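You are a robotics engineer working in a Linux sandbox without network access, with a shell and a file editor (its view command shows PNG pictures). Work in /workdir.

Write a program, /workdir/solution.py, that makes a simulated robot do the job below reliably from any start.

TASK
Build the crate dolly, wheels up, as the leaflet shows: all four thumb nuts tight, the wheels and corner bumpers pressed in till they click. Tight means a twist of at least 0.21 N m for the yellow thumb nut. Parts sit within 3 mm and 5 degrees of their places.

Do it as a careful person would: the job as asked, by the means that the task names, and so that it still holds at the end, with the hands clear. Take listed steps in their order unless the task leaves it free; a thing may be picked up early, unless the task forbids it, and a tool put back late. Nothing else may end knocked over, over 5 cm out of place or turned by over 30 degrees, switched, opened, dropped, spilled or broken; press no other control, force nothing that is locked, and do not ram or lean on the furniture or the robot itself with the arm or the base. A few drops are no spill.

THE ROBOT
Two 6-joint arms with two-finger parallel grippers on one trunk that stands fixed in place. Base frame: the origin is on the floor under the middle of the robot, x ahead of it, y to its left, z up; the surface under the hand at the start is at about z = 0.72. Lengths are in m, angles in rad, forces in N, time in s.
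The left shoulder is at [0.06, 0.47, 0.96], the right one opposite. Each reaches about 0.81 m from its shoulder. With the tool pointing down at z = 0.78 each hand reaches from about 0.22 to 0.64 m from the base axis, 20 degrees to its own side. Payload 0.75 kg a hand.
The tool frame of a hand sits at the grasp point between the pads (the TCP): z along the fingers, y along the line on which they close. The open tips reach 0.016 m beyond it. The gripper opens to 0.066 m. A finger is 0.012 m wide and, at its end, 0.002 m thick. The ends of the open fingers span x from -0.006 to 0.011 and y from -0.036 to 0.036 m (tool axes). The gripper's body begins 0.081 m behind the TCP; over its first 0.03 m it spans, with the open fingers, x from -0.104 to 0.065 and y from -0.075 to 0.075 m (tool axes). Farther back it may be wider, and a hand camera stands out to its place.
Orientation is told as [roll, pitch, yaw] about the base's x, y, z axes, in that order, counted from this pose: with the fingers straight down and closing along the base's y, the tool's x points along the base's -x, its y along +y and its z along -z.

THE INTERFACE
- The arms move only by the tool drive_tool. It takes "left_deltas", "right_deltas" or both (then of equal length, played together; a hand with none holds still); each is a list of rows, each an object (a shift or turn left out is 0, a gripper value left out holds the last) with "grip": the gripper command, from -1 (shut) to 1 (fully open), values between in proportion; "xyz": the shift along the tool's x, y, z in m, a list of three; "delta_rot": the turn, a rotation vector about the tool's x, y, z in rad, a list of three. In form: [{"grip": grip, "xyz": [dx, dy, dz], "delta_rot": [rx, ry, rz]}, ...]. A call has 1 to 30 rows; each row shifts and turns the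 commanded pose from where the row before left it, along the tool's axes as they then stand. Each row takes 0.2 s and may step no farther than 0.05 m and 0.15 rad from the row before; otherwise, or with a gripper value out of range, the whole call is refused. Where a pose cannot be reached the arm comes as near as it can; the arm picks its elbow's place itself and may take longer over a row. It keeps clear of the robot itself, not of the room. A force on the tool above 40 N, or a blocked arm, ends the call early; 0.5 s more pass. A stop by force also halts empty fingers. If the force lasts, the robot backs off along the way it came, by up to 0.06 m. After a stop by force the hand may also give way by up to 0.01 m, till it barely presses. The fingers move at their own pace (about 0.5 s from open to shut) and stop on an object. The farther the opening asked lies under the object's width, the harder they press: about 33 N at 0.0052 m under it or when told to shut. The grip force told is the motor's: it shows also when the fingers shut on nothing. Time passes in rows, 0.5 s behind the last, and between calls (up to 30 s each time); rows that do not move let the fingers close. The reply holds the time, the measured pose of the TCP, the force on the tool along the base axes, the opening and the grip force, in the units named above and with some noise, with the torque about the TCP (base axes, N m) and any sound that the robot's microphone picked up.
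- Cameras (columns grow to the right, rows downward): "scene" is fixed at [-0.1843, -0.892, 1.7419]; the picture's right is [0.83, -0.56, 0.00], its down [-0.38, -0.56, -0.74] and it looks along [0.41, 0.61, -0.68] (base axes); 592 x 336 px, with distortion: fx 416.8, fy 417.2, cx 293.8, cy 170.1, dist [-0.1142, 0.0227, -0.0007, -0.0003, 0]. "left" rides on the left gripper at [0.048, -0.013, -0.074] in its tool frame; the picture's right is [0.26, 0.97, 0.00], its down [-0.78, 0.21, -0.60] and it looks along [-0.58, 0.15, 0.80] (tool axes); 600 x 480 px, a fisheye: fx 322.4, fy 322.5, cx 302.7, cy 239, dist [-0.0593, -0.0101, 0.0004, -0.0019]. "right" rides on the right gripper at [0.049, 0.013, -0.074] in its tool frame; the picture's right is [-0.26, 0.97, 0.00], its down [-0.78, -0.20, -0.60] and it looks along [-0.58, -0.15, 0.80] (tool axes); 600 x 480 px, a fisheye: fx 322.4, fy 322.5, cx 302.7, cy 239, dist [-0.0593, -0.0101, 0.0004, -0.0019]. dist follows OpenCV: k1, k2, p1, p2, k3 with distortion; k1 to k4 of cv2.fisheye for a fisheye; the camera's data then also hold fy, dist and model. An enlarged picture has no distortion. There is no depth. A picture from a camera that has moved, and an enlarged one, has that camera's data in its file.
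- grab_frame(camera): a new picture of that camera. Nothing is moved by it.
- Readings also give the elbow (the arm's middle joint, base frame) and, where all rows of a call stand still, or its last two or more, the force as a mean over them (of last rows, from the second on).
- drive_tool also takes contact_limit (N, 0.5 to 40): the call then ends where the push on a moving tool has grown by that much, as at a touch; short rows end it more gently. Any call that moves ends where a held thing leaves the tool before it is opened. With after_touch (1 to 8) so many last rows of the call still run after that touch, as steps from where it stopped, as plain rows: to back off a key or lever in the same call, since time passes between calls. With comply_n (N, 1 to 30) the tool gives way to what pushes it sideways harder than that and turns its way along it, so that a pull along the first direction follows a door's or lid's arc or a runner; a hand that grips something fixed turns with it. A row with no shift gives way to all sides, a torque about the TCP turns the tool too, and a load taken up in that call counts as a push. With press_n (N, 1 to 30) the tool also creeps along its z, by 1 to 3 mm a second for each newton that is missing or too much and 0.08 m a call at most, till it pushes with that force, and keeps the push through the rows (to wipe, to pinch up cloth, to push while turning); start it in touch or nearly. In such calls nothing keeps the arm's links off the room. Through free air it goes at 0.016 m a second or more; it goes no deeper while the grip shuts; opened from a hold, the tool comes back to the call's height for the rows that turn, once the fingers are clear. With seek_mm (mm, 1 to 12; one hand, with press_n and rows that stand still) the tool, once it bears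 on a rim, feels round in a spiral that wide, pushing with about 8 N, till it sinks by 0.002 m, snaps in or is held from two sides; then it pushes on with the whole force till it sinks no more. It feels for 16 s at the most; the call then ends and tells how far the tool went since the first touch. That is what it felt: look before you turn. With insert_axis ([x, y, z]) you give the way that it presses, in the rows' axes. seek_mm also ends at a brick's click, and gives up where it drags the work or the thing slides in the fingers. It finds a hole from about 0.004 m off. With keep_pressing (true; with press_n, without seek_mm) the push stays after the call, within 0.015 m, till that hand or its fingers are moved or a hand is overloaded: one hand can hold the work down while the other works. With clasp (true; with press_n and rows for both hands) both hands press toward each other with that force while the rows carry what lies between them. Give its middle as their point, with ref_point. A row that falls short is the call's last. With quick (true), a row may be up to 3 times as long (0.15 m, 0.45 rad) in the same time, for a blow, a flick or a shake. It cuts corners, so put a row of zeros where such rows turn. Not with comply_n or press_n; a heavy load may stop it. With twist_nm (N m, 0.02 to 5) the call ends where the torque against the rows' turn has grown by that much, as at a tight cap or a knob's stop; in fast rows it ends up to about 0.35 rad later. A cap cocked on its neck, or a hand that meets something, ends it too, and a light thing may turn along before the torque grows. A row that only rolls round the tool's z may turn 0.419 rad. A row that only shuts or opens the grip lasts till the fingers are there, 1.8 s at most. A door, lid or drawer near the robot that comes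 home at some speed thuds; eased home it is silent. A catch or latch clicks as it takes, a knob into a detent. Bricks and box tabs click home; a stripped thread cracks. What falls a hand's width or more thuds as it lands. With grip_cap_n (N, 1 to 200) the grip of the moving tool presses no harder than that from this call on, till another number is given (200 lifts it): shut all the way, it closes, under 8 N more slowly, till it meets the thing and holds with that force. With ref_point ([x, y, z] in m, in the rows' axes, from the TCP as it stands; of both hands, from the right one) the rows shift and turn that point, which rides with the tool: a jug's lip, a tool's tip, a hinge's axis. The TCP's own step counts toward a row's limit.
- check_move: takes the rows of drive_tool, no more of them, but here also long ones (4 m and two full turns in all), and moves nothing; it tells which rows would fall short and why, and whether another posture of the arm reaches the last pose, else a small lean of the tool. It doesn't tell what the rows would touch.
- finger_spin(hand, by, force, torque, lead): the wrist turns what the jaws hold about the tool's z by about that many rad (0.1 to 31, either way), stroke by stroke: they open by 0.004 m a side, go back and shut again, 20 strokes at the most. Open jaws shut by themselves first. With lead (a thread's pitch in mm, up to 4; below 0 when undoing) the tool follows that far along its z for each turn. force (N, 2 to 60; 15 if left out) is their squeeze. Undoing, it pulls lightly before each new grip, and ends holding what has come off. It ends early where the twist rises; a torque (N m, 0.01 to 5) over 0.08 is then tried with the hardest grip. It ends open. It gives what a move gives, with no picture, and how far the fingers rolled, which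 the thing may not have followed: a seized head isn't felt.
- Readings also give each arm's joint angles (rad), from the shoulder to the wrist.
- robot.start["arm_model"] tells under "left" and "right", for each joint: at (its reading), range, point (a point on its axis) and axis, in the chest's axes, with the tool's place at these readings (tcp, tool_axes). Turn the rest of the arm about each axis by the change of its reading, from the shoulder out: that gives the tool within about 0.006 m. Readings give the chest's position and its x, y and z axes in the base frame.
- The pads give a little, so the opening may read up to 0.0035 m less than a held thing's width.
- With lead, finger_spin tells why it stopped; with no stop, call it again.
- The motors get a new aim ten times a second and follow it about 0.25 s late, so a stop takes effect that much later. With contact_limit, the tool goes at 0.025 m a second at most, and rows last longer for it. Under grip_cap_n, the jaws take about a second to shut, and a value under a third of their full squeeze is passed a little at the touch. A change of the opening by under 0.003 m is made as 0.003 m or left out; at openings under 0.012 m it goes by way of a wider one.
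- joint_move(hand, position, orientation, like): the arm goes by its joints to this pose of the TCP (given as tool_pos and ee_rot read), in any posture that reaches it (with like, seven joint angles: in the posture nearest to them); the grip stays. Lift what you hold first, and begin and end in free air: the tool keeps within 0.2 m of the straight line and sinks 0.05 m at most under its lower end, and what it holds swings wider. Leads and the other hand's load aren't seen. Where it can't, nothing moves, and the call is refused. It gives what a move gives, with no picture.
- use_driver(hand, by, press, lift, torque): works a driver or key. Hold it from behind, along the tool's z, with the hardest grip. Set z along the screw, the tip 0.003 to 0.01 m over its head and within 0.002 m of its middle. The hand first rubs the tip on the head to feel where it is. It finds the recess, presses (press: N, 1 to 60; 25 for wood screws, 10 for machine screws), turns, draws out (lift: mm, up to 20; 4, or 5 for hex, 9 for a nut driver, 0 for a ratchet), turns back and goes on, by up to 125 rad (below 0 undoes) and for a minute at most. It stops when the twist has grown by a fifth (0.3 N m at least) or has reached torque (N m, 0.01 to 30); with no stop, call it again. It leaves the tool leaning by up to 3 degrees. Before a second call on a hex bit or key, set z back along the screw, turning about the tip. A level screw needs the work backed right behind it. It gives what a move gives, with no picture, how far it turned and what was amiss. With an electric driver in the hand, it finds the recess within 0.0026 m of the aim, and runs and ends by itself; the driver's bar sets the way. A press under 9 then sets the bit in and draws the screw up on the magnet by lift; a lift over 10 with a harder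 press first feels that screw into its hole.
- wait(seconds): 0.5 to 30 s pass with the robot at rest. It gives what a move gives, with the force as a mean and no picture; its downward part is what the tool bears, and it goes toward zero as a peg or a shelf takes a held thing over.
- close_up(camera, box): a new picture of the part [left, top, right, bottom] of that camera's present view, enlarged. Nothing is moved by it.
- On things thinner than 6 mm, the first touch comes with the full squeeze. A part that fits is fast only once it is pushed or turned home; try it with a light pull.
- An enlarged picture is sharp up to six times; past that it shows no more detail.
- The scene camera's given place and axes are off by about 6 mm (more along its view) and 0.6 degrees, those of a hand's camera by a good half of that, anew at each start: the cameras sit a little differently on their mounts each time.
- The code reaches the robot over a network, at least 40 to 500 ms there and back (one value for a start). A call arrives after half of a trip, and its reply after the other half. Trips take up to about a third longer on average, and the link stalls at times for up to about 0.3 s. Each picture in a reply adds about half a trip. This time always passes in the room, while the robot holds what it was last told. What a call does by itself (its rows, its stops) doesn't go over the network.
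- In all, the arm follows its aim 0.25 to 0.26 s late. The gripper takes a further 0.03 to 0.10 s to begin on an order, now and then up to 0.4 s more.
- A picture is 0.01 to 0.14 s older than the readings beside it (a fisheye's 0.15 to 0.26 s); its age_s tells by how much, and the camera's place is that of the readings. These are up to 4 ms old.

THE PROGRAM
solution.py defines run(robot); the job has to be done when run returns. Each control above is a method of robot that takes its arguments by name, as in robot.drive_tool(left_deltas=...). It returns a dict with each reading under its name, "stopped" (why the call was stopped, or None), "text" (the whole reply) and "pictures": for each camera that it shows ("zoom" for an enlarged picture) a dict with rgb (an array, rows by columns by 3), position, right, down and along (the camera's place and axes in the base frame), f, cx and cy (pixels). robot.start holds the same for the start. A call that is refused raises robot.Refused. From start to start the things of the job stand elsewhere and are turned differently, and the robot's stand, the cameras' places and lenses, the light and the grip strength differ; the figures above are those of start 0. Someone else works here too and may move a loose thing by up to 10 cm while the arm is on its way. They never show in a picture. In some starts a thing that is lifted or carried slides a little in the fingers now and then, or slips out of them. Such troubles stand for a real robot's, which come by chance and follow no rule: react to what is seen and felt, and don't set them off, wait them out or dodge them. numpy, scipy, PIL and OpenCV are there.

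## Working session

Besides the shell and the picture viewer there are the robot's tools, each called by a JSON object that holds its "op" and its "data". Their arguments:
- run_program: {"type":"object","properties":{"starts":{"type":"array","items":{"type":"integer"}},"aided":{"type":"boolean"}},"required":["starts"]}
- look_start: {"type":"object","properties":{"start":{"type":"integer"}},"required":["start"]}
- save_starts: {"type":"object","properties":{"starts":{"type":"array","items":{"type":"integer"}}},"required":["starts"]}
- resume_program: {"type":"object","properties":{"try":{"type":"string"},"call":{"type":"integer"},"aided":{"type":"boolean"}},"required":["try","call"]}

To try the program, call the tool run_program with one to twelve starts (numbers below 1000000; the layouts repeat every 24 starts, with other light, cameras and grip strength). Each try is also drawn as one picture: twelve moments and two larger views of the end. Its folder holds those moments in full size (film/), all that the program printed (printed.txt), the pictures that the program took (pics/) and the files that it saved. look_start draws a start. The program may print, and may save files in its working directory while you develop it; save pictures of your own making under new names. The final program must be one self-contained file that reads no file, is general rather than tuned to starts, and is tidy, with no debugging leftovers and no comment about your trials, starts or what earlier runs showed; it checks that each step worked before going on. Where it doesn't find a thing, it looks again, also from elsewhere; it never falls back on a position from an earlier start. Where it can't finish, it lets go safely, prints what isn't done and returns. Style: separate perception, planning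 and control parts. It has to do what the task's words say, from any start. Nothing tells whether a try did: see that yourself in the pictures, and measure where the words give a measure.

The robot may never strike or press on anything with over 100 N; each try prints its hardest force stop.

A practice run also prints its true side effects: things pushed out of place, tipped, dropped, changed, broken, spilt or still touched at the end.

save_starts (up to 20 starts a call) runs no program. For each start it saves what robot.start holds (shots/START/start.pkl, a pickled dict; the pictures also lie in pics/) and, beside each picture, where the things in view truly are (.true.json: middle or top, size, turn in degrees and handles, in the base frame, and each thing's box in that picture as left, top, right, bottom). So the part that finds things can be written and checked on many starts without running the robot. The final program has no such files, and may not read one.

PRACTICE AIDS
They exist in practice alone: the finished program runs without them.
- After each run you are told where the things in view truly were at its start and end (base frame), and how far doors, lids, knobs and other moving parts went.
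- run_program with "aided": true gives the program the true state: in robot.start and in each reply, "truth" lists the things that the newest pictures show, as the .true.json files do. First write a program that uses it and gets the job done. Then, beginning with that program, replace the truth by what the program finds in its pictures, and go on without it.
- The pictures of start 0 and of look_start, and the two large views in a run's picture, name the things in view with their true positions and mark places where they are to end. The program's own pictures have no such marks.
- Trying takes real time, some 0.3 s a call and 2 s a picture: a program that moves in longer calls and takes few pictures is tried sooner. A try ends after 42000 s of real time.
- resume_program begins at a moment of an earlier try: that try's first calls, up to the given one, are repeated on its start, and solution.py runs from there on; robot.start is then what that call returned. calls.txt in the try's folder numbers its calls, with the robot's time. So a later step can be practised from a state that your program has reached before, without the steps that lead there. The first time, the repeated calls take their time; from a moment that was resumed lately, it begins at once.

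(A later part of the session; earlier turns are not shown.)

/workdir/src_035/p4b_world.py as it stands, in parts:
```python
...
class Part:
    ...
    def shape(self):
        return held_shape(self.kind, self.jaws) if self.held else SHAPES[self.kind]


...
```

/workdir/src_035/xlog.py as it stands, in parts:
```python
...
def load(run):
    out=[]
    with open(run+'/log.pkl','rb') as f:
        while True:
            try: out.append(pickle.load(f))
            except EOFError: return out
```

```bash
cd /workdir; cat src/p6_sight.py | head -230
```

```text
from p0_base import *
from p1b_kit import *
from p3_view import *
from p4b_world import *
from p5_hand import *
# ======================================================================
# Perception: finding the deck and the parts
# ======================================================================

TABLE_LOW, TABLE_HIGH = np.array([0.225, -0.74]), np.array([0.80, 0.68])
SCATTER = MAT_HALF + (0.075, 0.23)


def table_grid(cell, low=TABLE_LOW, high=TABLE_HIGH):
    xs, ys = np.meshgrid(np.arange(low[0], high[0], cell), np.arange(low[1], high[1], cell), indexing="ij")
    return np.stack([xs, ys, np.full_like(xs, MAT_TOP)], -1)


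def rectangles(votes, grid, half, rim, yaws):
    """For each yaw: the best match and its pose, for a rectangle with votes for it inside and against it on its rim."""
    cell, reach = grid[1, 0, 0] - grid[0, 0, 0], math.hypot(*half) + 2 * rim
    around = table_grid(cell, (-reach, -reach), (reach + cell / 2,) * 2)
    for yaw in yaws:
        beyond = (np.abs(around @ about_z(yaw * DEG))[..., :2] - half).max(-1)
        pattern = np.where(beyond < 0, 1, np.where(beyond < rim, -1, 0)).astype(np.float32)
        match = cv2.filter2D(np.float32(votes), -1, pattern / np.abs(pattern).sum(), borderType=cv2.BORDER_CONSTANT)
        yield match.max(), pose(grid.reshape(-1, 3)[match.argmax()], about_z(yaw * DEG))


def best_of(scored):
    return max(scored, key=lambda item: item[0], default=(0.0, None))


def find_deck(views):
    """The pose of the blue rectangle of the deck's size."""
    grid = table_grid(5 * MM, TABLE_LOW - 0.08) + DECK_THICKNESS * EZ
    votes, voters = np.zeros(grid.shape[:2]), np.zeros(grid.shape[:2])
    for view in views:
        pixels = view.project(grid)
        blue = view.sample(view.colour("blue"), pixels)
        seen = view.sees(grid.reshape(-1, 3)).reshape(blue.shape)
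        seen &= (blue > 0.5) | (view.sample(view.tone, pixels).mean(2) > 4.2)
        votes += seen * (2 * blue - 1)
        voters += seen
    return best_of(rectangles(votes / np.maximum(voters, 1), grid, DECK_HALF, 0.035, range(-45, 46, 3)))[1]


def resting(kind, tilts, turns, period=2 * math.pi, axis=EY):
    """Poses of a part that lies on the plane z = 0 with its middle over the origin."""
    points = SHAPES[kind].edges[:, :3]
    middle = (points.min(0) + points.max(0)) / 2
    poses = []
    for tilt in tilts:
        for yaw in np.arange(turns) * period / turns:
            axes = about_z(yaw) @ turn(axis * tilt * DEG)
            poses.append(pose(np.r_[-(axes @ middle)[:2], -(points @ axes[2]).min()], axes))
    return poses


class Looks:
    """How to find one kind of part: its colour, the size and height of that patch, and the ways it may lie."""

    def __init__(self, colour, size, height, least, shown, reach=0.0, level=(), leaning=(), fallen=()):
        self.colour, self.size, self.height, self.least, self.shown = colour, size, height, least, shown
        self.level, self.leaning, self.fallen = level, leaning, fallen
        self.shifts = table_grid(3.6 * MM, (-reach, -reach), (reach + MM,) * 2).reshape(-1, 3) * (1, 1, 0)


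LOOKS = {
    "brace": Looks("light", 0.02, 0.010, 0.9, 0.45),
    "fork": Looks("brass", 0.018, 0.012, 0.25, 0.38, 0.036, resting("fork", [0], 36),
                  fallen=resting("fork", [25, -25, 65, -65, 90, -90], 24)
                  + resting("fork", [-32, -15, 15, 147], 24, axis=EX)),
    "nut": Looks("yellow", 0.013, 0.014, 0.3, 0.45, 0.011, resting("nut", [0], 1), resting("nut", [36], 12),
                 resting("nut", [90], 10)),
    "wheel": Looks("red", 0.015, 0.027, 0.1, 0.45, 0.018,
                   resting("wheel", [0], 1) + resting("wheel", [90], 12, math.pi), resting("wheel", [30], 10)),
    "bumper": Looks("dark", 0.016, 0.013, 0.7, 0.6, 0.011, resting("bumper", [0], 1), resting("bumper", [15], 8),
                    resting("bumper", [90], 10)),
}
FACES = {"nut": ((NUT_HEIGHT, 6 * MM), np.arange(6.2, 11.5, 0.4) * MM),
         "bumper": ((BUMPER_HEIGHT, 0.0), np.arange(4, 10, 0.4) * MM)}
HINTED = {"brace": 0.2, "bumper": 0.42}
SWINGS = {"brace": 0.08 * np.arange(1, 5), "fork": 0.2 * np.arange(1, 5)}


def is_overturned(view, kind, frame):
    """Whether a level nut or bumper shows its other face than this pose has it; only the underside bears a ring."""
    if kind not in FACES or abs(frame[2, 2]) < 0.9 or distance(frame[:3, 3], view.eye) > 0.24:
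        return False
    (top, underside), radii = FACES[kind]
    upright = frame[2, 2] > 0
    points = carry(frame, [circle(radius, top if upright else underside, 32) for radius in radii])
    tone = view.sample(view.tone, view.project(points)).mean(2)
    tone = (tone + np.roll(tone, 1, axis=1) + np.roll(tone, -1, axis=1)) / 3
    steps = np.abs(tone[4:] - tone[:-4]).max(0)[view.sees(points[-1])]
    return len(steps) > 12 and (np.median(steps) > 0.08) == upright


def dark_holes(view, frame, slides=np.zeros(1)):
    """For a brace that is slid so far along its length: how much darker than their rims its four holes are."""
    middles = (slides[:, None] + (-PIN, -STUD, STUD, PIN)).reshape(-1, 1, 1) * EY + BRACE_THICKNESS * EZ
    inner, outer = (view.sample(view.tone, view.project(carry(frame, middles + circle(radius, 0, 8)))).mean(2)
                    for radius in (2 * MM, 7.5 * MM))
    return (np.clip(outer.min(1) - inner.mean(1), 0, 0.6) * view.sees(carry(frame, middles[:, 0]))).reshape(-1, 4)


def slide_to_holes(view, frame):
    """How far along its length a brace at this pose has to slide for its holes to lie on dark spots."""
    slides = np.arange(-70, 71) * MM
    return slides[np.argmax(dark_holes(view, frame, slides).sum(1) - 0.25 * ramp(np.abs(slides), 0, 10 * MM))]


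def spreads(along, up, lean, yaw):
    return np.array([along * MM, along * MM, up * MM, lean, lean, yaw])


class Sight:
    """Takes pictures with the hands and keeps the belief and the world up to date with them."""

    PLAIN, SHOWN, FAINT, GONE = 0.43, 0.36, 0.29, 0.2
    RANGE, FOCUS = 0.36, 0.06

    def __init__(self, rig, world):
        self.rig, self.belief, self.world = rig, rig.belief, world
        self.calibrated = set()
        self.gains = {camera: white_balance(picture) for camera, picture in rig.robot.start["pictures"].items()}
        for side, hand in rig.hands.items():
            view = View(rig.robot.start["pictures"][side])
            hand.given_mount = hand.mount = inverse(read_pose(rig.robot.start, side)) @ view.frame

    def grab(self, camera, picture=None):
        return View(picture or self.rig.robot.grab_frame(camera=camera)["pictures"][camera], self.gains[camera])

    def take(self, hand, picture=None):
        view = self.grab(hand.side, picture)
        hand.note(view.frame @ inverse(hand.given_mount))
        self.place(hand, view)
        return view

    def place(self, hand, view):
        tool = hand.tool
        view.frame, view.hand = tool @ hand.mount, hand
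        view.blockers = [*finger_bodies(tool, hand.width + 0.5 * MM, 2.5 * MM), TRUNK]

    def calibrate(self, view):
        """Find how the camera sits on its mount from where it shows the fingers."""
        hand = view.hand
        view.frame, view.blockers = hand.mount, []
        fit = fit_bodies(view, finger_bodies(np.eye(4), hand.width, -0.3 * MM), hand.mount[:3, 3],
                         spreads(3, 3, 0.004, 0.004))
        note("calibrate", hand.side, fit.support, fit.twist * 1000)  #D
        if fit.support > self.SHOWN:
            hand.mount = inverse(fit.motion) @ hand.mount
            self.calibrated.add(hand.side)
        self.place(hand, view)

    def fit_carrier(self, view, name, doubt):
        seated = [part for part in self.world.parts if part.seat] if name == "deck" else []
        bodies = [self.world.body(name), *(self.world.body(part, weight=0.4) for part in seated)]
        pivot = view.hand.tool[:3, 3]
        spread = np.linalg.cholesky(self.belief.spread(view.hand.side, name, pivot, doubt))
        return fit_bodies(view, bodies, pivot, spread, self.world.bodies(2.5 * MM, without=(name, *seated)))

    def anchor(self, view, name, doubt=3):
        """Fit the mat or the deck, and learn from it where it and the hand are."""
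        hand, fit = view.hand, self.fit_carrier(view, name, doubt)
        if fit.count < 40 or fit.support < self.SHOWN:
            note("  anchor", name, "FAILED", fit.support, fit.count) if fit.count >= 40 else None  #D
            return False
        used = self.belief.learn(hand.side, name, fit)  #D
        #R self.belief.learn(hand.side, name, fit)
        note("  anchor", name, fit.support, fit.count, fit.twist * 1000, "doubt %d" % used if used else "")  #D
        self.place(hand, view)
        return True

    def look(self, hand):
        view = self.take(hand)
        if hand.side not in self.calibrated and not hand.load:
            self.calibrate(view)
        view.shows_deck, view.shows_mat = self.anchor(view, "deck"), self.anchor(view, "mat")
        return view

    def look_at_deck(self, hand):
        """A look that must find the deck, even if it has been pushed a little."""
        view = self.look(hand)
        if not view.shows_deck:
            self.belief.loosen("deck", spreads(4, 1, 0.01, 0.03))
            if not self.anchor(view, "deck", doubt=8):
                self.world.deck_found = False
                raise Trouble("the deck is not where it was")
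        return view

    def regain_deck(self, view, guess):
        """Fit the deck from a rough guess; if it does not show plainly there, the belief stays as it was."""
        frame, covariance = self.world.deck, self.belief.covariance.copy()
        self.belief.place("deck", guess, spreads(14, 2.5, 0.02, 0.1))
        for _ in range(2):
            fit = self.fit_carrier(view, "deck", 0)
            self.belief.place("deck", fit.motion @ self.world.deck, spreads(5, 2, 0.015, 0.03))
        note("  regain", fit.support, fit.count, twist_between(frame, self.world.deck) * 1000)  #D
        if fit.support > self.PLAIN and fit.count > 300:
            return self.anchor(view, "deck")
        self.belief.frames["deck"], self.belief.covariance = frame, covariance
        return False

    def refit(self, view, part, spread, frame=None):
        """The part's pose near the given or the known one, and the share of its outline that bears it out."""
        frame = self.world.frame(part) if frame is None else frame
        fit = fit_bodies(view, [Body(part.shape, frame)], carry(frame, MIDDLES[part.kind]), spread,
                         self.world.bodies(without=(part,)))
        note("  refit", part.kind, fit.support, fit.count, fit.twist * 1000)  #D
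        show(view, part.kind, [Body(part.shape, fit.motion @ frame)], self.world.bodies(without=(part,)))  #D
        return fit.motion @ frame, fit.support * (fit.count > 15)

    def on_level_ground(self, kind, frame):
        points = carry(frame, PART_POINTS[kind])
        return np.ptp(self.world.ground(points)) < 1 * MM and not self.world.over_deck(points).any()

    def levelled(self, kind, frame):
        """The pose, put right if the part lies almost level on level ground."""
        for way in (EZ, -EZ, unit(frame[:3, 2] * (1, 1, 0)))[:3 if kind == "wheel" else 2]:
            if angle_between(frame[:3, 2], way) < 0.1:
                lean = turn_vector(turn_onto(frame[:3, 2], way))
                frame = twisted(frame, np.r_[0, 0, 0, lean], carry(frame, MIDDLES[kind]))
                gap = carry(frame, SHAPES[kind].edges[:, :3])[:, 2].min() - self.world.ground(frame[:3, 3])
                return shifted(frame, -gap * EZ) if abs(gap) < 5 * MM else frame
        return frame

    def right_way_up(self, view, kind, frame, support, others):
```

```bash
cd /workdir; python3 - <<'E'
import json,glob,numpy as np
np.set_printoptions(precision=1,suppress=True,linewidth=200)
M=np.array([[0.26,0.97,0],[-0.78,0.21,-0.60],[-0.58,0.15,0.80]]).T
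u,s,v=np.linalg.svd(M);M=u@v
for r in (142,143,145,146,147,148,149,150,151,152,153):
  last=None
  for f in sorted(glob.glob(f'runs/035_start{r}/pics/*_left.json'),key=lambda f:int(f.split('/')[-1].split('_')[0])):
    n=int(f.split('/')[-1].split('_')[0])
    j=json.load(open(f));R=np.array([j['right'],j['down'],j['along']]).T@M.T
    p=np.array(j['position'])-R@np.array([0.048,-0.013,-0.074])
    if R[1,1]>0.995 and abs(R[0,2]-.14)<.08 and p[2]<0.785 and last is not None and abs(last[2]-p[2]-0.029)<0.004 and n>250:
        print(r,n,p*1000,R[:,2]*100,R[:,1]*100);break
    last=p
E
cd tmp; python3 -c "
import cv2,numpy as np
ims=[cv2.imread('../runs/035_start144/film/'+f) for f in ('08_896s.png','09_1107s.png','10_1294s.png')]
print(ims[0].shape)
h,w=ims[0].shape[:2]
cv2.imwrite('a.png',np.hstack([cv2.resize(i[int(h*.3):int(h*.75),int(w*.4):int(w*.7)],None,fx=3,fy=3,interpolation=cv2.INTER_CUBIC) for i in ims]))"
```

```text
142 826 [361.9 151.  780. ] [ 11.2   2.1 -99.3] [ 9.4 99.5  3.2]
143 855 [298.6 185.3 784.2] [  6.5  -0.7 -99.8] [-6.2 99.8 -1.1]
145 304 [373.5 107.6 774.8] [ 13.8   0.9 -99. ] [-5.2 99.9  0.2]
146 495 [285.1 169.2 782.9] [ 11.2  -2.4 -99.3] [  1.2 100.   -2.2]
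147 532 [297.  183.7 783. ] [ 10.6   1.6 -99.4] [ 5.1 99.8  2.1]
148 281 [371.8 209.3 775.1] [ 14.2  -0.2 -99. ] [ 3.6 99.9  0.3]
149 318 [619.1 277.2 780.1] [ 12.9  -1.7 -99.1] [ -0.6 100.   -1.8]
150 474 [288.8  40.4 783.7] [  9.1  -3.  -99.5] [ 2.1 99.9 -2.8]
151 337 [613.8 260.9 780.4] [ 10.4  -4.5 -99.4] [-2.7 99.8 -4.8]
152 285 [397.1 251.6 779.6] [ 12.5  -0.1 -99.2] [ -0.9 100.   -0.2]
153 354 [370.7 153.  775.1] [ 15.8   2.6 -98.7] [ 7.9 99.6  3.9]
(400, 640, 3)
```

View /workdir/tmp/a.png

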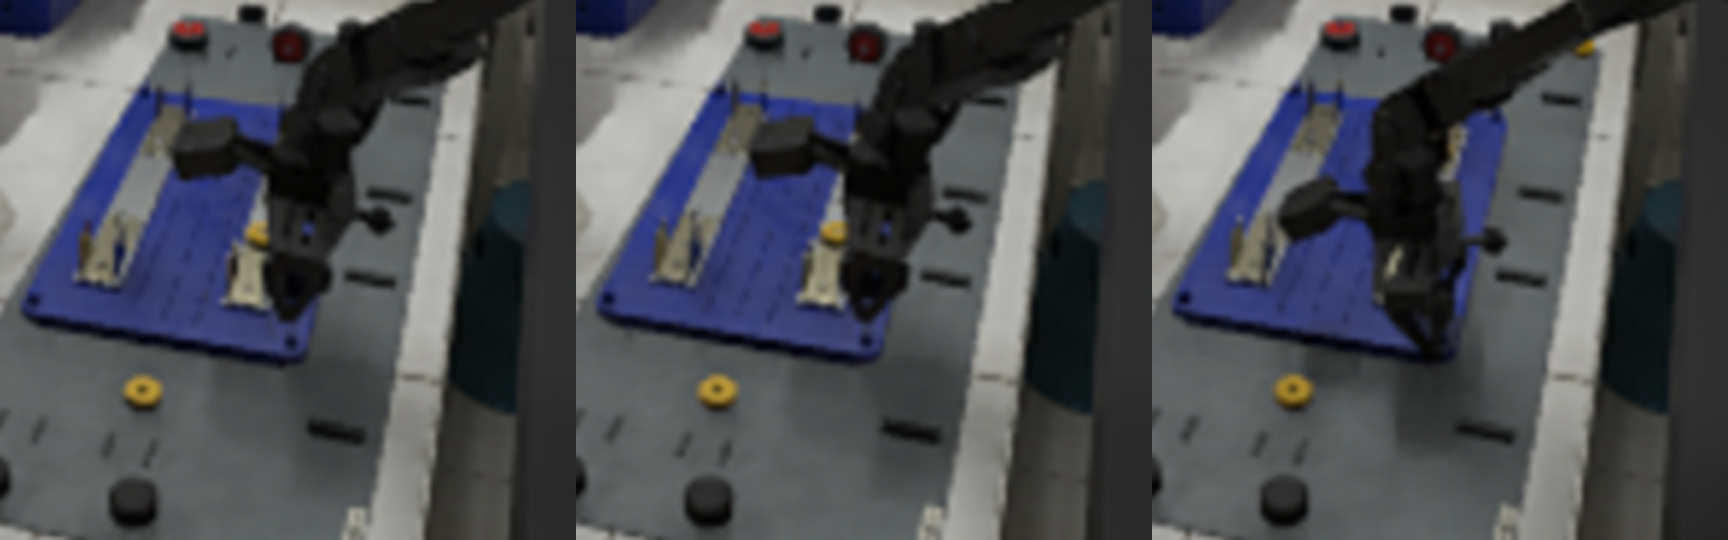

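```bash
cd /workdir; cat src/p3_view.py; sed -n 230,420p src/p6_sight.py | grep -n "def place_deck_and_mat" -A40
```

```text
from p0_base import *
from p1_shape import *
# ======================================================================
# Perception: pictures, and fitting shapes to their edges
# ======================================================================

COLOUR_TRUST = np.array([0, 0.9, 0.6, 0.7, 0.4, 0.8, 0.8])
CLIPPED = 248


def edge_strength(gradient):
    """0 for the grain of a picture, towards 1 for a plain edge."""
    square = np.maximum(gradient - 0.006, 0) ** 2
    return square / (square + 0.022 ** 2)


def tones(rgb):
    return cv2.GaussianBlur(np.log(rgb.astype(np.float32) + 20), (0, 0), 0.8)


def white_balance(picture):
    """Gains for red, green and blue that turn the commonest tint of a picture's light parts into grey."""
    pixels = np.asarray(picture["rgb"], float)[::3, ::3].reshape(-1, 3)
    pixels = pixels[(pixels.max(1) < CLIPPED) & (pixels.min(1) > 30)]
    red, _, blue = np.log(pixels / pixels[:, 1:2]).T
    tints = np.arange(-0.8, 0.81, 0.02)
    counts = np.histogram2d(red, blue, bins=tints - 0.01, weights=pixels.min(1) ** 2)[0]
    column, row = cv2.minMaxLoc(cv2.GaussianBlur(counts, (0, 0), 2))[3]
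    return np.exp([-tints[row], 0, -tints[column]])


class View:
    """One picture with its lens and the pose of its camera."""

    BINS = 8

    def __init__(self, picture, gains=(1, 1, 1)):
        self.rgb, self.gains = np.asarray(picture["rgb"]), np.float32(gains)
        self.height, self.width = self.rgb.shape[:2]
        self.model = picture.get("model") if picture.get("dist") is not None else None
        self.dist = picture.get("dist")
        self.focal = np.array([picture["f"], picture.get("fy", picture["f"])], float)
        self.centre = np.array([picture["cx"], picture["cy"]], float)
        axes = np.array([picture["right"], picture["down"], picture["along"]], float).T
        self.frame = pose(picture["position"], Rotation.from_matrix(axes).as_matrix())
        self.blockers = []
        self.tone = tones(self.rgb)
        self._cache = {}

    @property
    def eye(self):
        return self.frame[:3, 3]

    def project(self, points):
        local = (np.asarray(points, float) - self.eye) @ self.frame[:3, :3]
        if self.model == "fisheye":
            off_axis = np.maximum(np.hypot(local[..., 0], local[..., 1]), 1e-9)
            angle = np.minimum(np.arctan2(off_axis, local[..., 2]), 1.5)
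            flat = local[..., :2] * (self._fisheye(angle) / off_axis)[..., None]
        else:
            flat = local[..., :2] / np.maximum(local[..., 2:], 1e-4)
            if self.model:
                flat = self._radial(flat)
        return flat * self.focal + self.centre

    def _fisheye(self, angle):
        k1, k2, k3, k4 = self.dist
        square = angle * angle
        return angle * (1 + square * (k1 + square * (k2 + square * (k3 + square * k4))))

    def _radial(self, flat):
        k1, k2, p1, p2, k3 = self.dist
        x, y = flat[..., 0], flat[..., 1]
        square = np.minimum(x * x + y * y, 1.5)
        gain = 1 + square * (k1 + square * (k2 + square * k3))
        return np.stack([x * gain + 2 * p1 * x * y + p2 * (square + 2 * x * x),
                         y * gain + 2 * p2 * x * y + p1 * (square + 2 * y * y)], -1)

    def contains(self, pixels, border=3):
        inside = ((pixels[..., 0] > border) & (pixels[..., 0] < self.width - 1 - border)
                  & (pixels[..., 1] > border) & (pixels[..., 1] < self.height - 1 - border))
        if self.model == "fisheye":
            inside &= np.linalg.norm(pixels - self.centre, axis=-1) < 0.49 * self.width
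        return inside

    def sees(self, points, bodies=()):
        seen = self.contains(self.project(points))
        for body in (*self.blockers, *bodies):
            if seen.any():
                seen[seen] = ~body.hides(self.eye, points[seen])
        return seen

    def sample(self, image, pixels):
        """The image's values at a table of pixels."""
        return cv2.remap(image, np.asarray(pixels, np.float32), None, cv2.INTER_LINEAR,
                         borderMode=cv2.BORDER_REPLICATE)

    def cached(self, key, make):
        if key not in self._cache:
            self._cache[key] = make()
        return self._cache[key]

    def chroma(self):
        """Yellowness and redness without the picture's cast; a clipped channel counts as the lightest."""
        balanced, clipped = self.rgb * self.gains, self.rgb >= CLIPPED
        red, green, blue = cv2.split(tones(np.where(clipped, balanced.max(2, keepdims=True), balanced)))
        yellowness, redness = (red + green) / 2 - blue, red - green
        grey = (np.abs(yellowness) < 0.15) & (np.abs(redness) < 0.15) & (green > 4.5) & ~clipped.any(2)
        if grey.sum() > 2000:
            yellowness -= np.median(yellowness[grey][::7])
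            redness -= np.median(redness[grey][::7])
        return yellowness, redness

    def colour(self, name):
        """A picture that steps by about 1 between a thing of this colour and what is round it."""
        def make():
            if name in ("light", "dark"):
                return self.tone.mean(2) * (3.0 if name == "light" else -3.0)
            yellowness, redness = self.cached("chroma", self.chroma)
            if name == "blue":
                return ramp(-yellowness, 0.12, 0.38)
            if name == "red":
                return ramp(redness, 0.25, 0.5)
            if name == "yellow":
                return ramp(yellowness, 0.35, 0.65) * ramp(redness, 0.55, 0.4)
            return (ramp(yellowness, 0.07, 0.15) * ramp(yellowness, 0.65, 0.5) * ramp(redness, 0.2, 0.1)
                    * ramp(self.tone[..., 1], 3.9, 4.2))
        return self.cached(name, make)

    def edge_maps(self, blur):
        """How near each pixel is to an edge, for each direction of its normal; coarser with more blur."""
        def sharp():
            dx = cv2.Sobel(self.tone, cv2.CV_32F, 1, 0, scale=1 / 8)
            dy = cv2.Sobel(self.tone, cv2.CV_32F, 0, 1, scale=1 / 8)
            xx, xy, yy = (cv2.transform(product, np.full((1, 3), 1 / 3)) for product in (dx * dx, dx * dy, dy * dy))
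            spread = np.hypot(xx - yy, 2 * xy) + 1e-12
            size = np.sqrt(spread)
            strength = edge_strength(size) * (size > 0.75 * cv2.dilate(size, np.ones((3, 3), np.uint8)))
            cosine, sine = (xx - yy) / spread, 2 * xy / spread
            return [(255 * strength * np.clip(2 * math.cos(a) * cosine + 2 * math.sin(a) * sine - 1, 0, 1))
                    .astype(np.uint8) for a in np.arange(self.BINS) * 2 * math.pi / self.BINS]

        def make():
            step = max(1, blur // 4)
            box = np.ones((2 * (blur // 2) + 1,) * 2, np.uint8)
            maps = np.array([cv2.GaussianBlur(cv2.dilate(m, box)[::step, ::step], (0, 0), 0.6 * blur / step)
                             for m in self.cached("edges", sharp)])
            maps[:, [0, -1], :] = maps[:, :, [0, -1]] = 0
            return maps
        return self.cached(("edges", blur), make)


class Outline:
    """The edge points of some bodies that a view shows, spread evenly over the picture."""

    def __init__(self, view, bodies, others=(), spacing=4.0):
        self.view = view
        pieces = []
        for body in bodies:
            points, tangents, outward, colours, weights = body.shape.outline(carry(inverse(body.frame), view.eye))
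            axes = body.frame[:3, :3].T
            pieces.append((carry(body.frame, points), tangents @ axes, outward @ axes, colours, weights * body.weight))
        points, tangents, outward, colours, weights = (np.concatenate(piece) for piece in zip(*pieces))
        pixels = view.project(points)
        keep = view.contains(pixels) & (np.abs((tangents * unit(points - view.eye)).sum(1)) < 0.968)
        keep = np.flatnonzero(keep)
        keep = keep[view.sees(points[keep], (*bodies, *others))]
        keep = keep[np.unique((pixels[keep] // spacing).astype(int) @ (1, 4096), return_index=True)[1]]
        self.points, self.pixels, self.colours, self.weights = points[keep], pixels[keep], colours[keep], weights[keep]
        along, out = (view.project(self.points + 0.1 * MM * way[keep]) - self.pixels for way in (tangents, outward))
        normals = unit(along)[:, ::-1] * (1, -1)
        self.normals = normals * np.where((normals * out).sum(1) < 0, -1, 1)[:, None]

    def __len__(self):
        return len(self.points)

    def thin_out(self, count, random):
        """Keep so many points, the weighty ones rather, which then all count the same."""
        chances = np.cumsum(self.weights)
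        keep = np.searchsorted(chances, (np.arange(count) + random.random()) / count * chances[-1])
        keep, repeats = np.unique(keep, return_counts=True)
        self.points, self.pixels, self.normals = self.points[keep], self.pixels[keep], self.normals[keep]
        self.colours, self.weights = self.colours[keep], repeats / count

    def flow(self, pivot):
        """Pixels moved by each point per unit of twist about the pivot: (points, 2, 6)."""
        step = 0.05 * MM
        shift = np.stack([self.view.project(self.points + step * axis) - self.pixels for axis in np.eye(3)], -1) / step
        return np.concatenate([shift, np.cross((self.points - pivot)[:, None, :], shift)], -1)

    def colour_steps(self, pixels, gap):
        """For a row of pixels for each point: how well the colours to both sides suit its edge."""
        factors = np.ones(pixels.shape[:2], np.float32)
        for index in np.unique(self.colours[self.colours > 0]):
            own = self.colours == index
            image, side = self.view.colour(COLOURS[index]), gap * self.normals[own, None, :]
            step = self.view.sample(image, pixels[own] - side) - self.view.sample(image, pixels[own] + side)
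            factors[own] = 1 - COLOUR_TRUST[index] * ramp(step, 0.6, 0.1)
        return factors

    def scores(self, shifts, blur):
        """How well the outline lies on edges, for each column of a table of shifts of its points."""
        maps, step = self.view.edge_maps(blur), max(1, blur // 4)
        pixels = self.pixels[:, None, :].astype(np.float32) + shifts
        columns = np.clip(pixels[..., 0] / step + 0.5, 0, maps.shape[2] - 1).astype(np.int32)
        rows = np.clip(pixels[..., 1] / step + 0.5, 0, maps.shape[1] - 1).astype(np.int32)
        bins = np.round(np.arctan2(self.normals[:, 1], self.normals[:, 0]) / math.pi * View.BINS).astype(int)
        near = maps[bins[:, None] % View.BINS, rows, columns] * self.colour_steps(pixels, 1.5 + 0.7 * blur)
        return self.weights @ near / (255 * self.weights.sum())

    def edges_found(self, reach):
        """Offsets and strengths of the picture's edges along each point's normal."""
        steps = np.arange(-reach - 2, reach + 3, dtype=float)
        across = self.pixels[:, None, :] + steps[None, :, None] * self.normals[:, None, :]
        along = self.normals[:, None, ::-1] * (1, -1)
        left, middle, right = (self.view.sample(self.view.tone, across + k * along) for k in (-1.3, 0, 1.3))
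        profile = (left + middle + right) / 3
        normal = np.sqrt(((profile[:, 2:] - profile[:, :-2]) ** 2).mean(2)) / 2
        sideways = np.sqrt(((right - left) ** 2).mean(2))[:, 2:-2] / 2.6
        before, here, after = normal[:, :-2], normal[:, 1:-1], normal[:, 2:]
        peak = (here >= before) & (here > after) & (sideways < 0.6 * here)
        offsets = steps[2:-2] + 0.5 * (before - after) / np.minimum(before - 2 * here + after, -1e-9)
        strengths = edge_strength(here) * self.colour_steps(across[:, 2:-2], 2.5)
        return np.where(peak, offsets, 0), np.where(peak, strengths, 0)


class Fit:
    """A fitted twist about a pivot, the share of the outline that bears it out, and what the edges tell."""

    def __init__(self, pivot, twist):
        self.pivot, self.twist = pivot, twist
        self.support, self.count = 0.0, 0
        self.information, self.evidence = np.zeros((6, 6)), np.zeros(6)

    @property
    def motion(self):
        return twisted(np.eye(4), self.twist, self.pivot)


def moved_bodies(bodies, motion):
    return [Body(b.shape, motion @ b.frame, b.margin, b.weight) for b in bodies]


def search_motion(view, bodies, others, pivot, spread, keep=3):
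    """Twists that bring the outlines roughly onto edges, best first: a shrinking random search."""
    random = np.random.default_rng(0)
    outline = Outline(view, bodies, others, spacing=5.0)
    if len(outline) < 5:
        return [np.zeros(6)]
    outline.thin_out(240, random)
    flow = (outline.flow(pivot) @ spread).astype(np.float32)
    gains, modes = np.linalg.eigh(np.einsum("n,nij,nik->jk", outline.weights, flow, flow))
    gains = np.sqrt(np.maximum(gains, 1e-9))

    def score(guesses, blur):
        shifts = (flow @ guesses.T.astype(np.float32)).transpose(0, 2, 1)
        return outline.scores(shifts, blur) - 0.004 * (guesses * guesses).sum(1)

    def distinct(guesses, scores, apart, count):
        scaled, chosen = guesses @ modes * gains, []
        while len(chosen) < count and scores.max() > -np.inf:
            chosen.append(scores.argmax())
            scores[np.linalg.norm(scaled - scaled[chosen[-1]], axis=1) < apart] = -np.inf
        return guesses[chosen]

    blurs = [b for b in (16, 8, 4) if b < 0.8 * gains.max()] + [2]
    guesses = np.vstack([np.zeros(6), 1.2 * random.standard_normal((600 * len(blurs), 6))])
    for blur in blurs:
        guesses = distinct(guesses, score(guesses, blur), blur, 12)
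        for size in (1.0, 0.7, 0.4):
            steps = random.standard_normal((len(guesses), 32, 6)) * np.minimum(size * blur / gains, 0.6)
            steps[:, 0] = 0
            near = guesses[:, None] + steps @ modes.T
            best = score(near.reshape(-1, 6), blur).reshape(len(guesses), -1).argmax(1)
            guesses = near[np.arange(len(guesses)), best]
    return list(distinct(guesses, score(guesses, 2), 3, keep) @ spread.T)


def refine_motion(view, bodies, others, pivot, spread, twist, widths=(4.0, 2.0, 1.0)):
    """Least squares on the nearest edges, with the spread as the prior."""
    prior = np.linalg.inv(spread @ spread.T)
    fit = Fit(pivot, twist)
    for width in widths:
        outline = Outline(view, moved_bodies(bodies, fit.motion), others)
        if len(outline) < 5:
            return Fit(pivot, twist)
        rates = np.einsum("ni,nij->nj", outline.normals, outline.flow(pivot + fit.twist[:3]))
        offsets, strengths = outline.edges_found(int(2.5 * width) + 1)
        rows, step = np.arange(len(rates)), np.zeros(6)
        for scale in np.geomspace(width, max(0.5 * width, 0.7), 5):
            misses = offsets - (rates @ step)[:, None]
            weights = strengths / (1 + (misses / (1.5 * scale)) ** 2) ** 2
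            best = weights.argmax(1)
            weight, miss = weights[rows, best] * outline.weights, misses[rows, best]
            weighted = rates * weight[:, None] / (1.5 * scale) ** 2
            fit.information = weighted.T @ rates
            step = step + np.linalg.solve(prior + fit.information, weighted.T @ miss - prior @ (fit.twist + step))
        fit.twist = np.r_[fit.twist[:3] + step[:3], turn_vector(turn(step[3:]) @ turn(fit.twist[3:]))]
        fit.evidence = (prior + fit.information) @ fit.twist
        fit.support, fit.count = float(weight.sum() / outline.weights.sum()), len(weight)
    return fit


def fit_bodies(view, bodies, pivot, spread, others=(), search=True):
    """The rigid motion of the bodies that lays their outlines on the edges in the view."""
    spread = np.diag(spread) if np.ndim(spread) == 1 else spread
    starts = [np.zeros(6), *(search_motion(view, bodies, others, pivot, spread) if search else [])]
    fits = [refine_motion(view, bodies, others, pivot, spread, twist) for twist in starts]
    return max(fits, key=lambda fit: fit.support - 0.004 * np.square(np.linalg.solve(spread, fit.twist)).sum())
```

```bash
cd /workdir/tmp; python3 -c "
import cv2,numpy as np
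fs=['../runs/035_start144/pics/315_left.png','../runs/035_start153/pics/354_left.png','../runs/035_start148/pics/281_left.png']
cv2.imwrite('a.png',np.hstack([cv2.resize(cv2.imread(f)[60:340,170:430],None,fx=2,fy=2,interpolation=cv2.INTER_CUBIC) for f in fs]))"; ls ../runs/035_start144/pics | head -50 | tr '\n' ' '; ls *.py | tr '\n' ' '
```

```text
000_left.json 000_left.png 000_right.json 000_right.png 000_scene.json 000_scene.png 006_right.json 006_right.png 009_right.json 009_right.png 011_right.json 011_right.png 014_right.json 014_right.png 016_right.json 016_right.png 019_right.json 019_right.png 021_right.json 021_right.png 024_right.json 024_right.png 028_left.json 028_left.png 030_left.json 030_left.png 033_left.json 033_left.png 035_left.json 035_left.png 038_left.json 038_left.png 040_left.json 040_left.png 043_left.json 043_left.png 045_left.json 045_left.png 051_right.json 051_right.png 053_right.json 053_right.png 062_right.json 062_right.png 064_right.json 064_right.png 070_right.json 070_right.png 072_right.json 072_right.png brass.py c1.py c2.py c3.py c4.py calls.py col.py cols.py e1.py e2.py e3.py e4.py e5.py e6.py e7.py ed.py f1.py f2.py f3.py f4.py final.py final_check.py finddeck.py g1.py g2.py g3.py g4.py g5.py g6.py g7.py g8.py h1.py jd.py jd10.py jd11.py jd12.py jd13.py jd2.py jd3.py jd4.py jd5.py jd6.py jd7.py jd8.py jd9.py js.py js2.py l1.py l2.py lint.py mk_lay.py mont.py off.py ortho.py p1.py plan_view.py plot.py t_a.py t_anchor.py t_b.py t_b2.py t_bend.py t_bias.py t_bias2.py t_bias_steps.py t_body.py t_bundle.py t_bv.py t_bw.py t_c.py t_cast.py t_ck.py t_cmd.py t_d.py t_dbg.py t_deck.py t_drop.py t_e.py t_fake.py t_gs.py t_gs2.py t_h23.py t_h23b.py t_heard.py t_held.py t_held2.py t_held3.py t_home.py t_i.py t_ins.py t_lag.py t_lag2.py t_lag3.py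 t_load.py t_nuts.py t_o.py t_o2.py t_ov.py t_plan.py t_plan2.py t_pr.py t_raw.py t_reg.py t_s2.py t_scan.py t_seek.py t_sm.py t_snap.py t_sq.py t_stuck.py t_sup.py t_survey.py t_survey2.py t_trunk.py t_tw.py t_v.py t_wb.py t_wb2.py t_why.py t_why2.py t_zoom.py truth.py 
```

View /workdir/tmp/a.png

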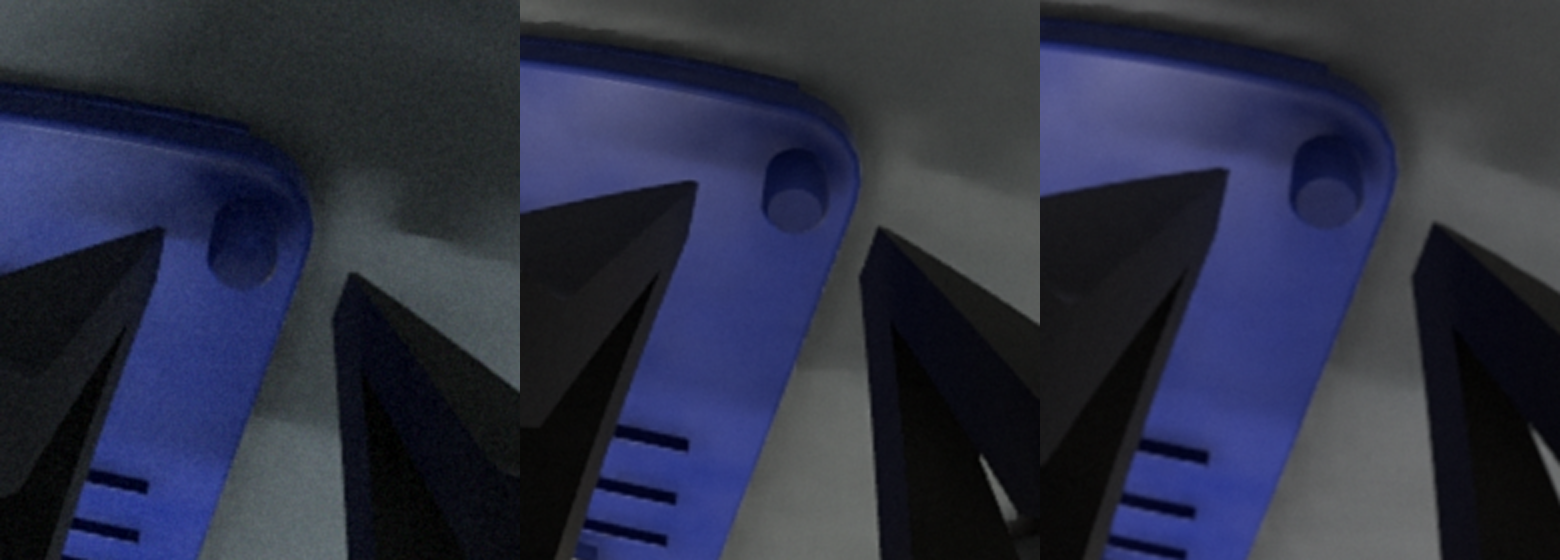

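```bash
cd /workdir; grep -n "def place_deck_and_mat" -A42 src/p6_sight.py; grep -n "def finger_bodies" -B30 -A14 src/p1b_kit.py; cat src/devlog.py; cat build.py
```

```text
473:    def place_deck_and_mat(self, pictures):
474-        """A first guess from the start's pictures; the braces are first looked for on the mat's blocks."""
475-        views = [self.take(hand, pictures[side]) for side, hand in self.rig.hands.items()]
476-        deck = find_deck([*views, self.grab("scene", pictures["scene"])])
477-        self.belief.place("deck", deck, spreads(15, 0.3, 0.001, 0.04))
478-        self.belief.place("mat", deck @ inverse(DECK_HOME), spreads(3, 0.3, 0.0005, 0.005))
479-        self.belief.tie("mat", "deck", (1, 1, 0, 0, 0, 1))
480-        for side in (1, -1):
481-            self.world.parts.append(Part("brace", "mat", pose((BLOCK_X, side * BRACE_HOME, BLOCK_HEIGHT)), 0.6))
168-                               section(15, 29, 7, 34, -64)]))
169-    return shape
170-
171-
172-def sparse(points, spacing):
173-    return points[np.unique(np.round(points / spacing), axis=0, return_index=True)[1]]
174-
175-
176-BUMPER_PROFILE = millimetres([(15, 0), (18, 3), (18, 18), (15, 21)])
177-MAT_HALF = np.array([172, 420]) * MM
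178-DECK_HOME = pose((40 * MM, 0, DECK_THICKNESS))
179-BLOCK_X, BLOCK_HALF, BLOCK_HEIGHT = -135 * MM, millimetres((23, 4.8)), 10 * MM
180-BLOCK_YS, BRACE_HOME = millimetres((-270, -70, 70, 270)), 172 * MM
181-CHOCKS = millimetres([(x, y) for x in (15, 105) for y in (-328, 328)])
182-FIXTURES = ([(np.array([BLOCK_X, y]), BLOCK_HALF, BLOCK_HEIGHT) for y in BLOCK_YS]
183-            + [(middle + (x, 0), millimetres((2.9, 11.8)), 4 * MM)
184-               for middle in CHOCKS for x in millimetres((-16.5, 16.5))])
185-SHAPES = {"deck": deck_shape(), "mat": mat_shape(), "fixtures": fixtures_shape(), "brace": brace_shape(),
186-          "fork": fork_shape(), "nut": nut_shape(), "wheel": wheel_shape(), "bumper": bumper_shape()}
187-MIDDLES = {kind: (shape.edges[:, :3].min(0) + shape.edges[:, :3].max(0)) / 2 for kind, shape in SHAPES.items()}
188-PART_POINTS = {kind: sparse(shape.edges[:, :3], 5 * MM) for kind, shape in SHAPES.items()}
189-CORES = {"brace": millimetres([(0, y, 4) for y in range(-140, 141, 20)]),
190-         "fork": millimetres([(0, y, 1.5) for y in range(-65, 11, 15)] + [(x, 0, 17) for x in (-15, 15)]),
191-         "nut": millimetres([(0, 0, 11), *circle(9, 11, 6)]),
192-         "wheel": millimetres([(0, 0, 0), *circle(17, 0, 8)]),
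193-         "bumper": millimetres([(0, 0, 10), *circle(11, 10, 6)])}
194-TRUNK = Body(trunk_shape(), np.eye(4), 9 * MM)
195-FINGERS = {side: finger_shape(side) for side in (1, -1)}
196-
197-
198:def finger_bodies(tool, width, margin):
199-    return [Body(FINGERS[side], tool @ pose((0, side * width / 2, 0)), margin) for side in (1, -1)]
"""development logging"""
import numpy as np, time
np.set_printoptions(precision=1,suppress=True,linewidth=220)
class S: f=None; robot=None; n=0; pictures=False; last=None
def note(*a):
    if S.f is None: return
    a=['%.2f'%x if isinstance(x,(float,np.floating)) else x for x in a]
    print(getattr(S.robot,'_n',''),*a,file=S.f,flush=True)
def show(view,tag,bodies,others=()):
    if not S.pictures: return
    import cv2
    from dev import overlay
    S.n+=1; cv2.imwrite('o%04d_%s%d.jpg'%(getattr(S.robot,'_n',0),tag,S.n%10),overlay(view,bodies,others),[cv2.IMWRITE_JPEG_QUALITY,80])
def checkpoint(job):
    import pickle
    if S.f is None: return
    r=job.rig.robot; job.rig.robot=None
    pickle.dump(job,open('s%04d.pkl'%r._n,'wb')); job.rig.robot=r
    note('CHECKPOINT t=%.0f cpu=%.0f'%(r._time,time.process_time()))
    if S.last and S.last(job): raise SystemExit
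def start(robot,pictures=False,state=None,last=None):
    import pickle
    from xlog import Logged
    S.f=open('x.txt','w'); S.robot=Logged(robot); S.pictures=pictures; S.last=last
    if state:
        job=pickle.load(open(state,'rb')); job.rig.robot=S.robot; S.robot._n=int(state[-8:-4]); return job
    return S.robot
"""build.py dev|final : put src/p*.py together into solution.py"""
import re,sys
ORDER='p0_base p1_shape p2_kin p1b_kit p3_view p4_belief p4b_world p6_sight p7_room p8_plan p5_hand p9_work p10_job'.split()
dev=sys.argv[1]=='dev'
out=[]
for name in ORDER:
    lines=[]
    for line in open('/workdir/src/%s.py'%name).read().split('\n'):
        if re.match(r'from (p\d\w*|devlog|collections|contextlib|functools) import',line): continue
        if line.endswith('#D') and not dev: continue
        if line.lstrip().startswith('#R '):
            if dev: continue
            line=line.replace('#R ','')
        lines.append(line)
    out.append('\n'.join(lines).strip('\n'))
text='\n\n\n'.join(out)+'\n'
text=text.replace('import math\n','import math\nfrom collections import Counter, namedtuple\nfrom contextlib import contextmanager, suppress\nfrom functools import cache\n',1)
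text=re.sub(r'\n{4,}','\n\n\n',text)
if dev:
    text=text.replace('\ndef run(robot):','\ndef run_job(robot):')+open('/workdir/src/devtail.py').read()
open(sys.argv[2] if len(sys.argv)>2 else '/workdir/solution.py','w').write(text)
print(len(text.split('\n')),'lines')
```

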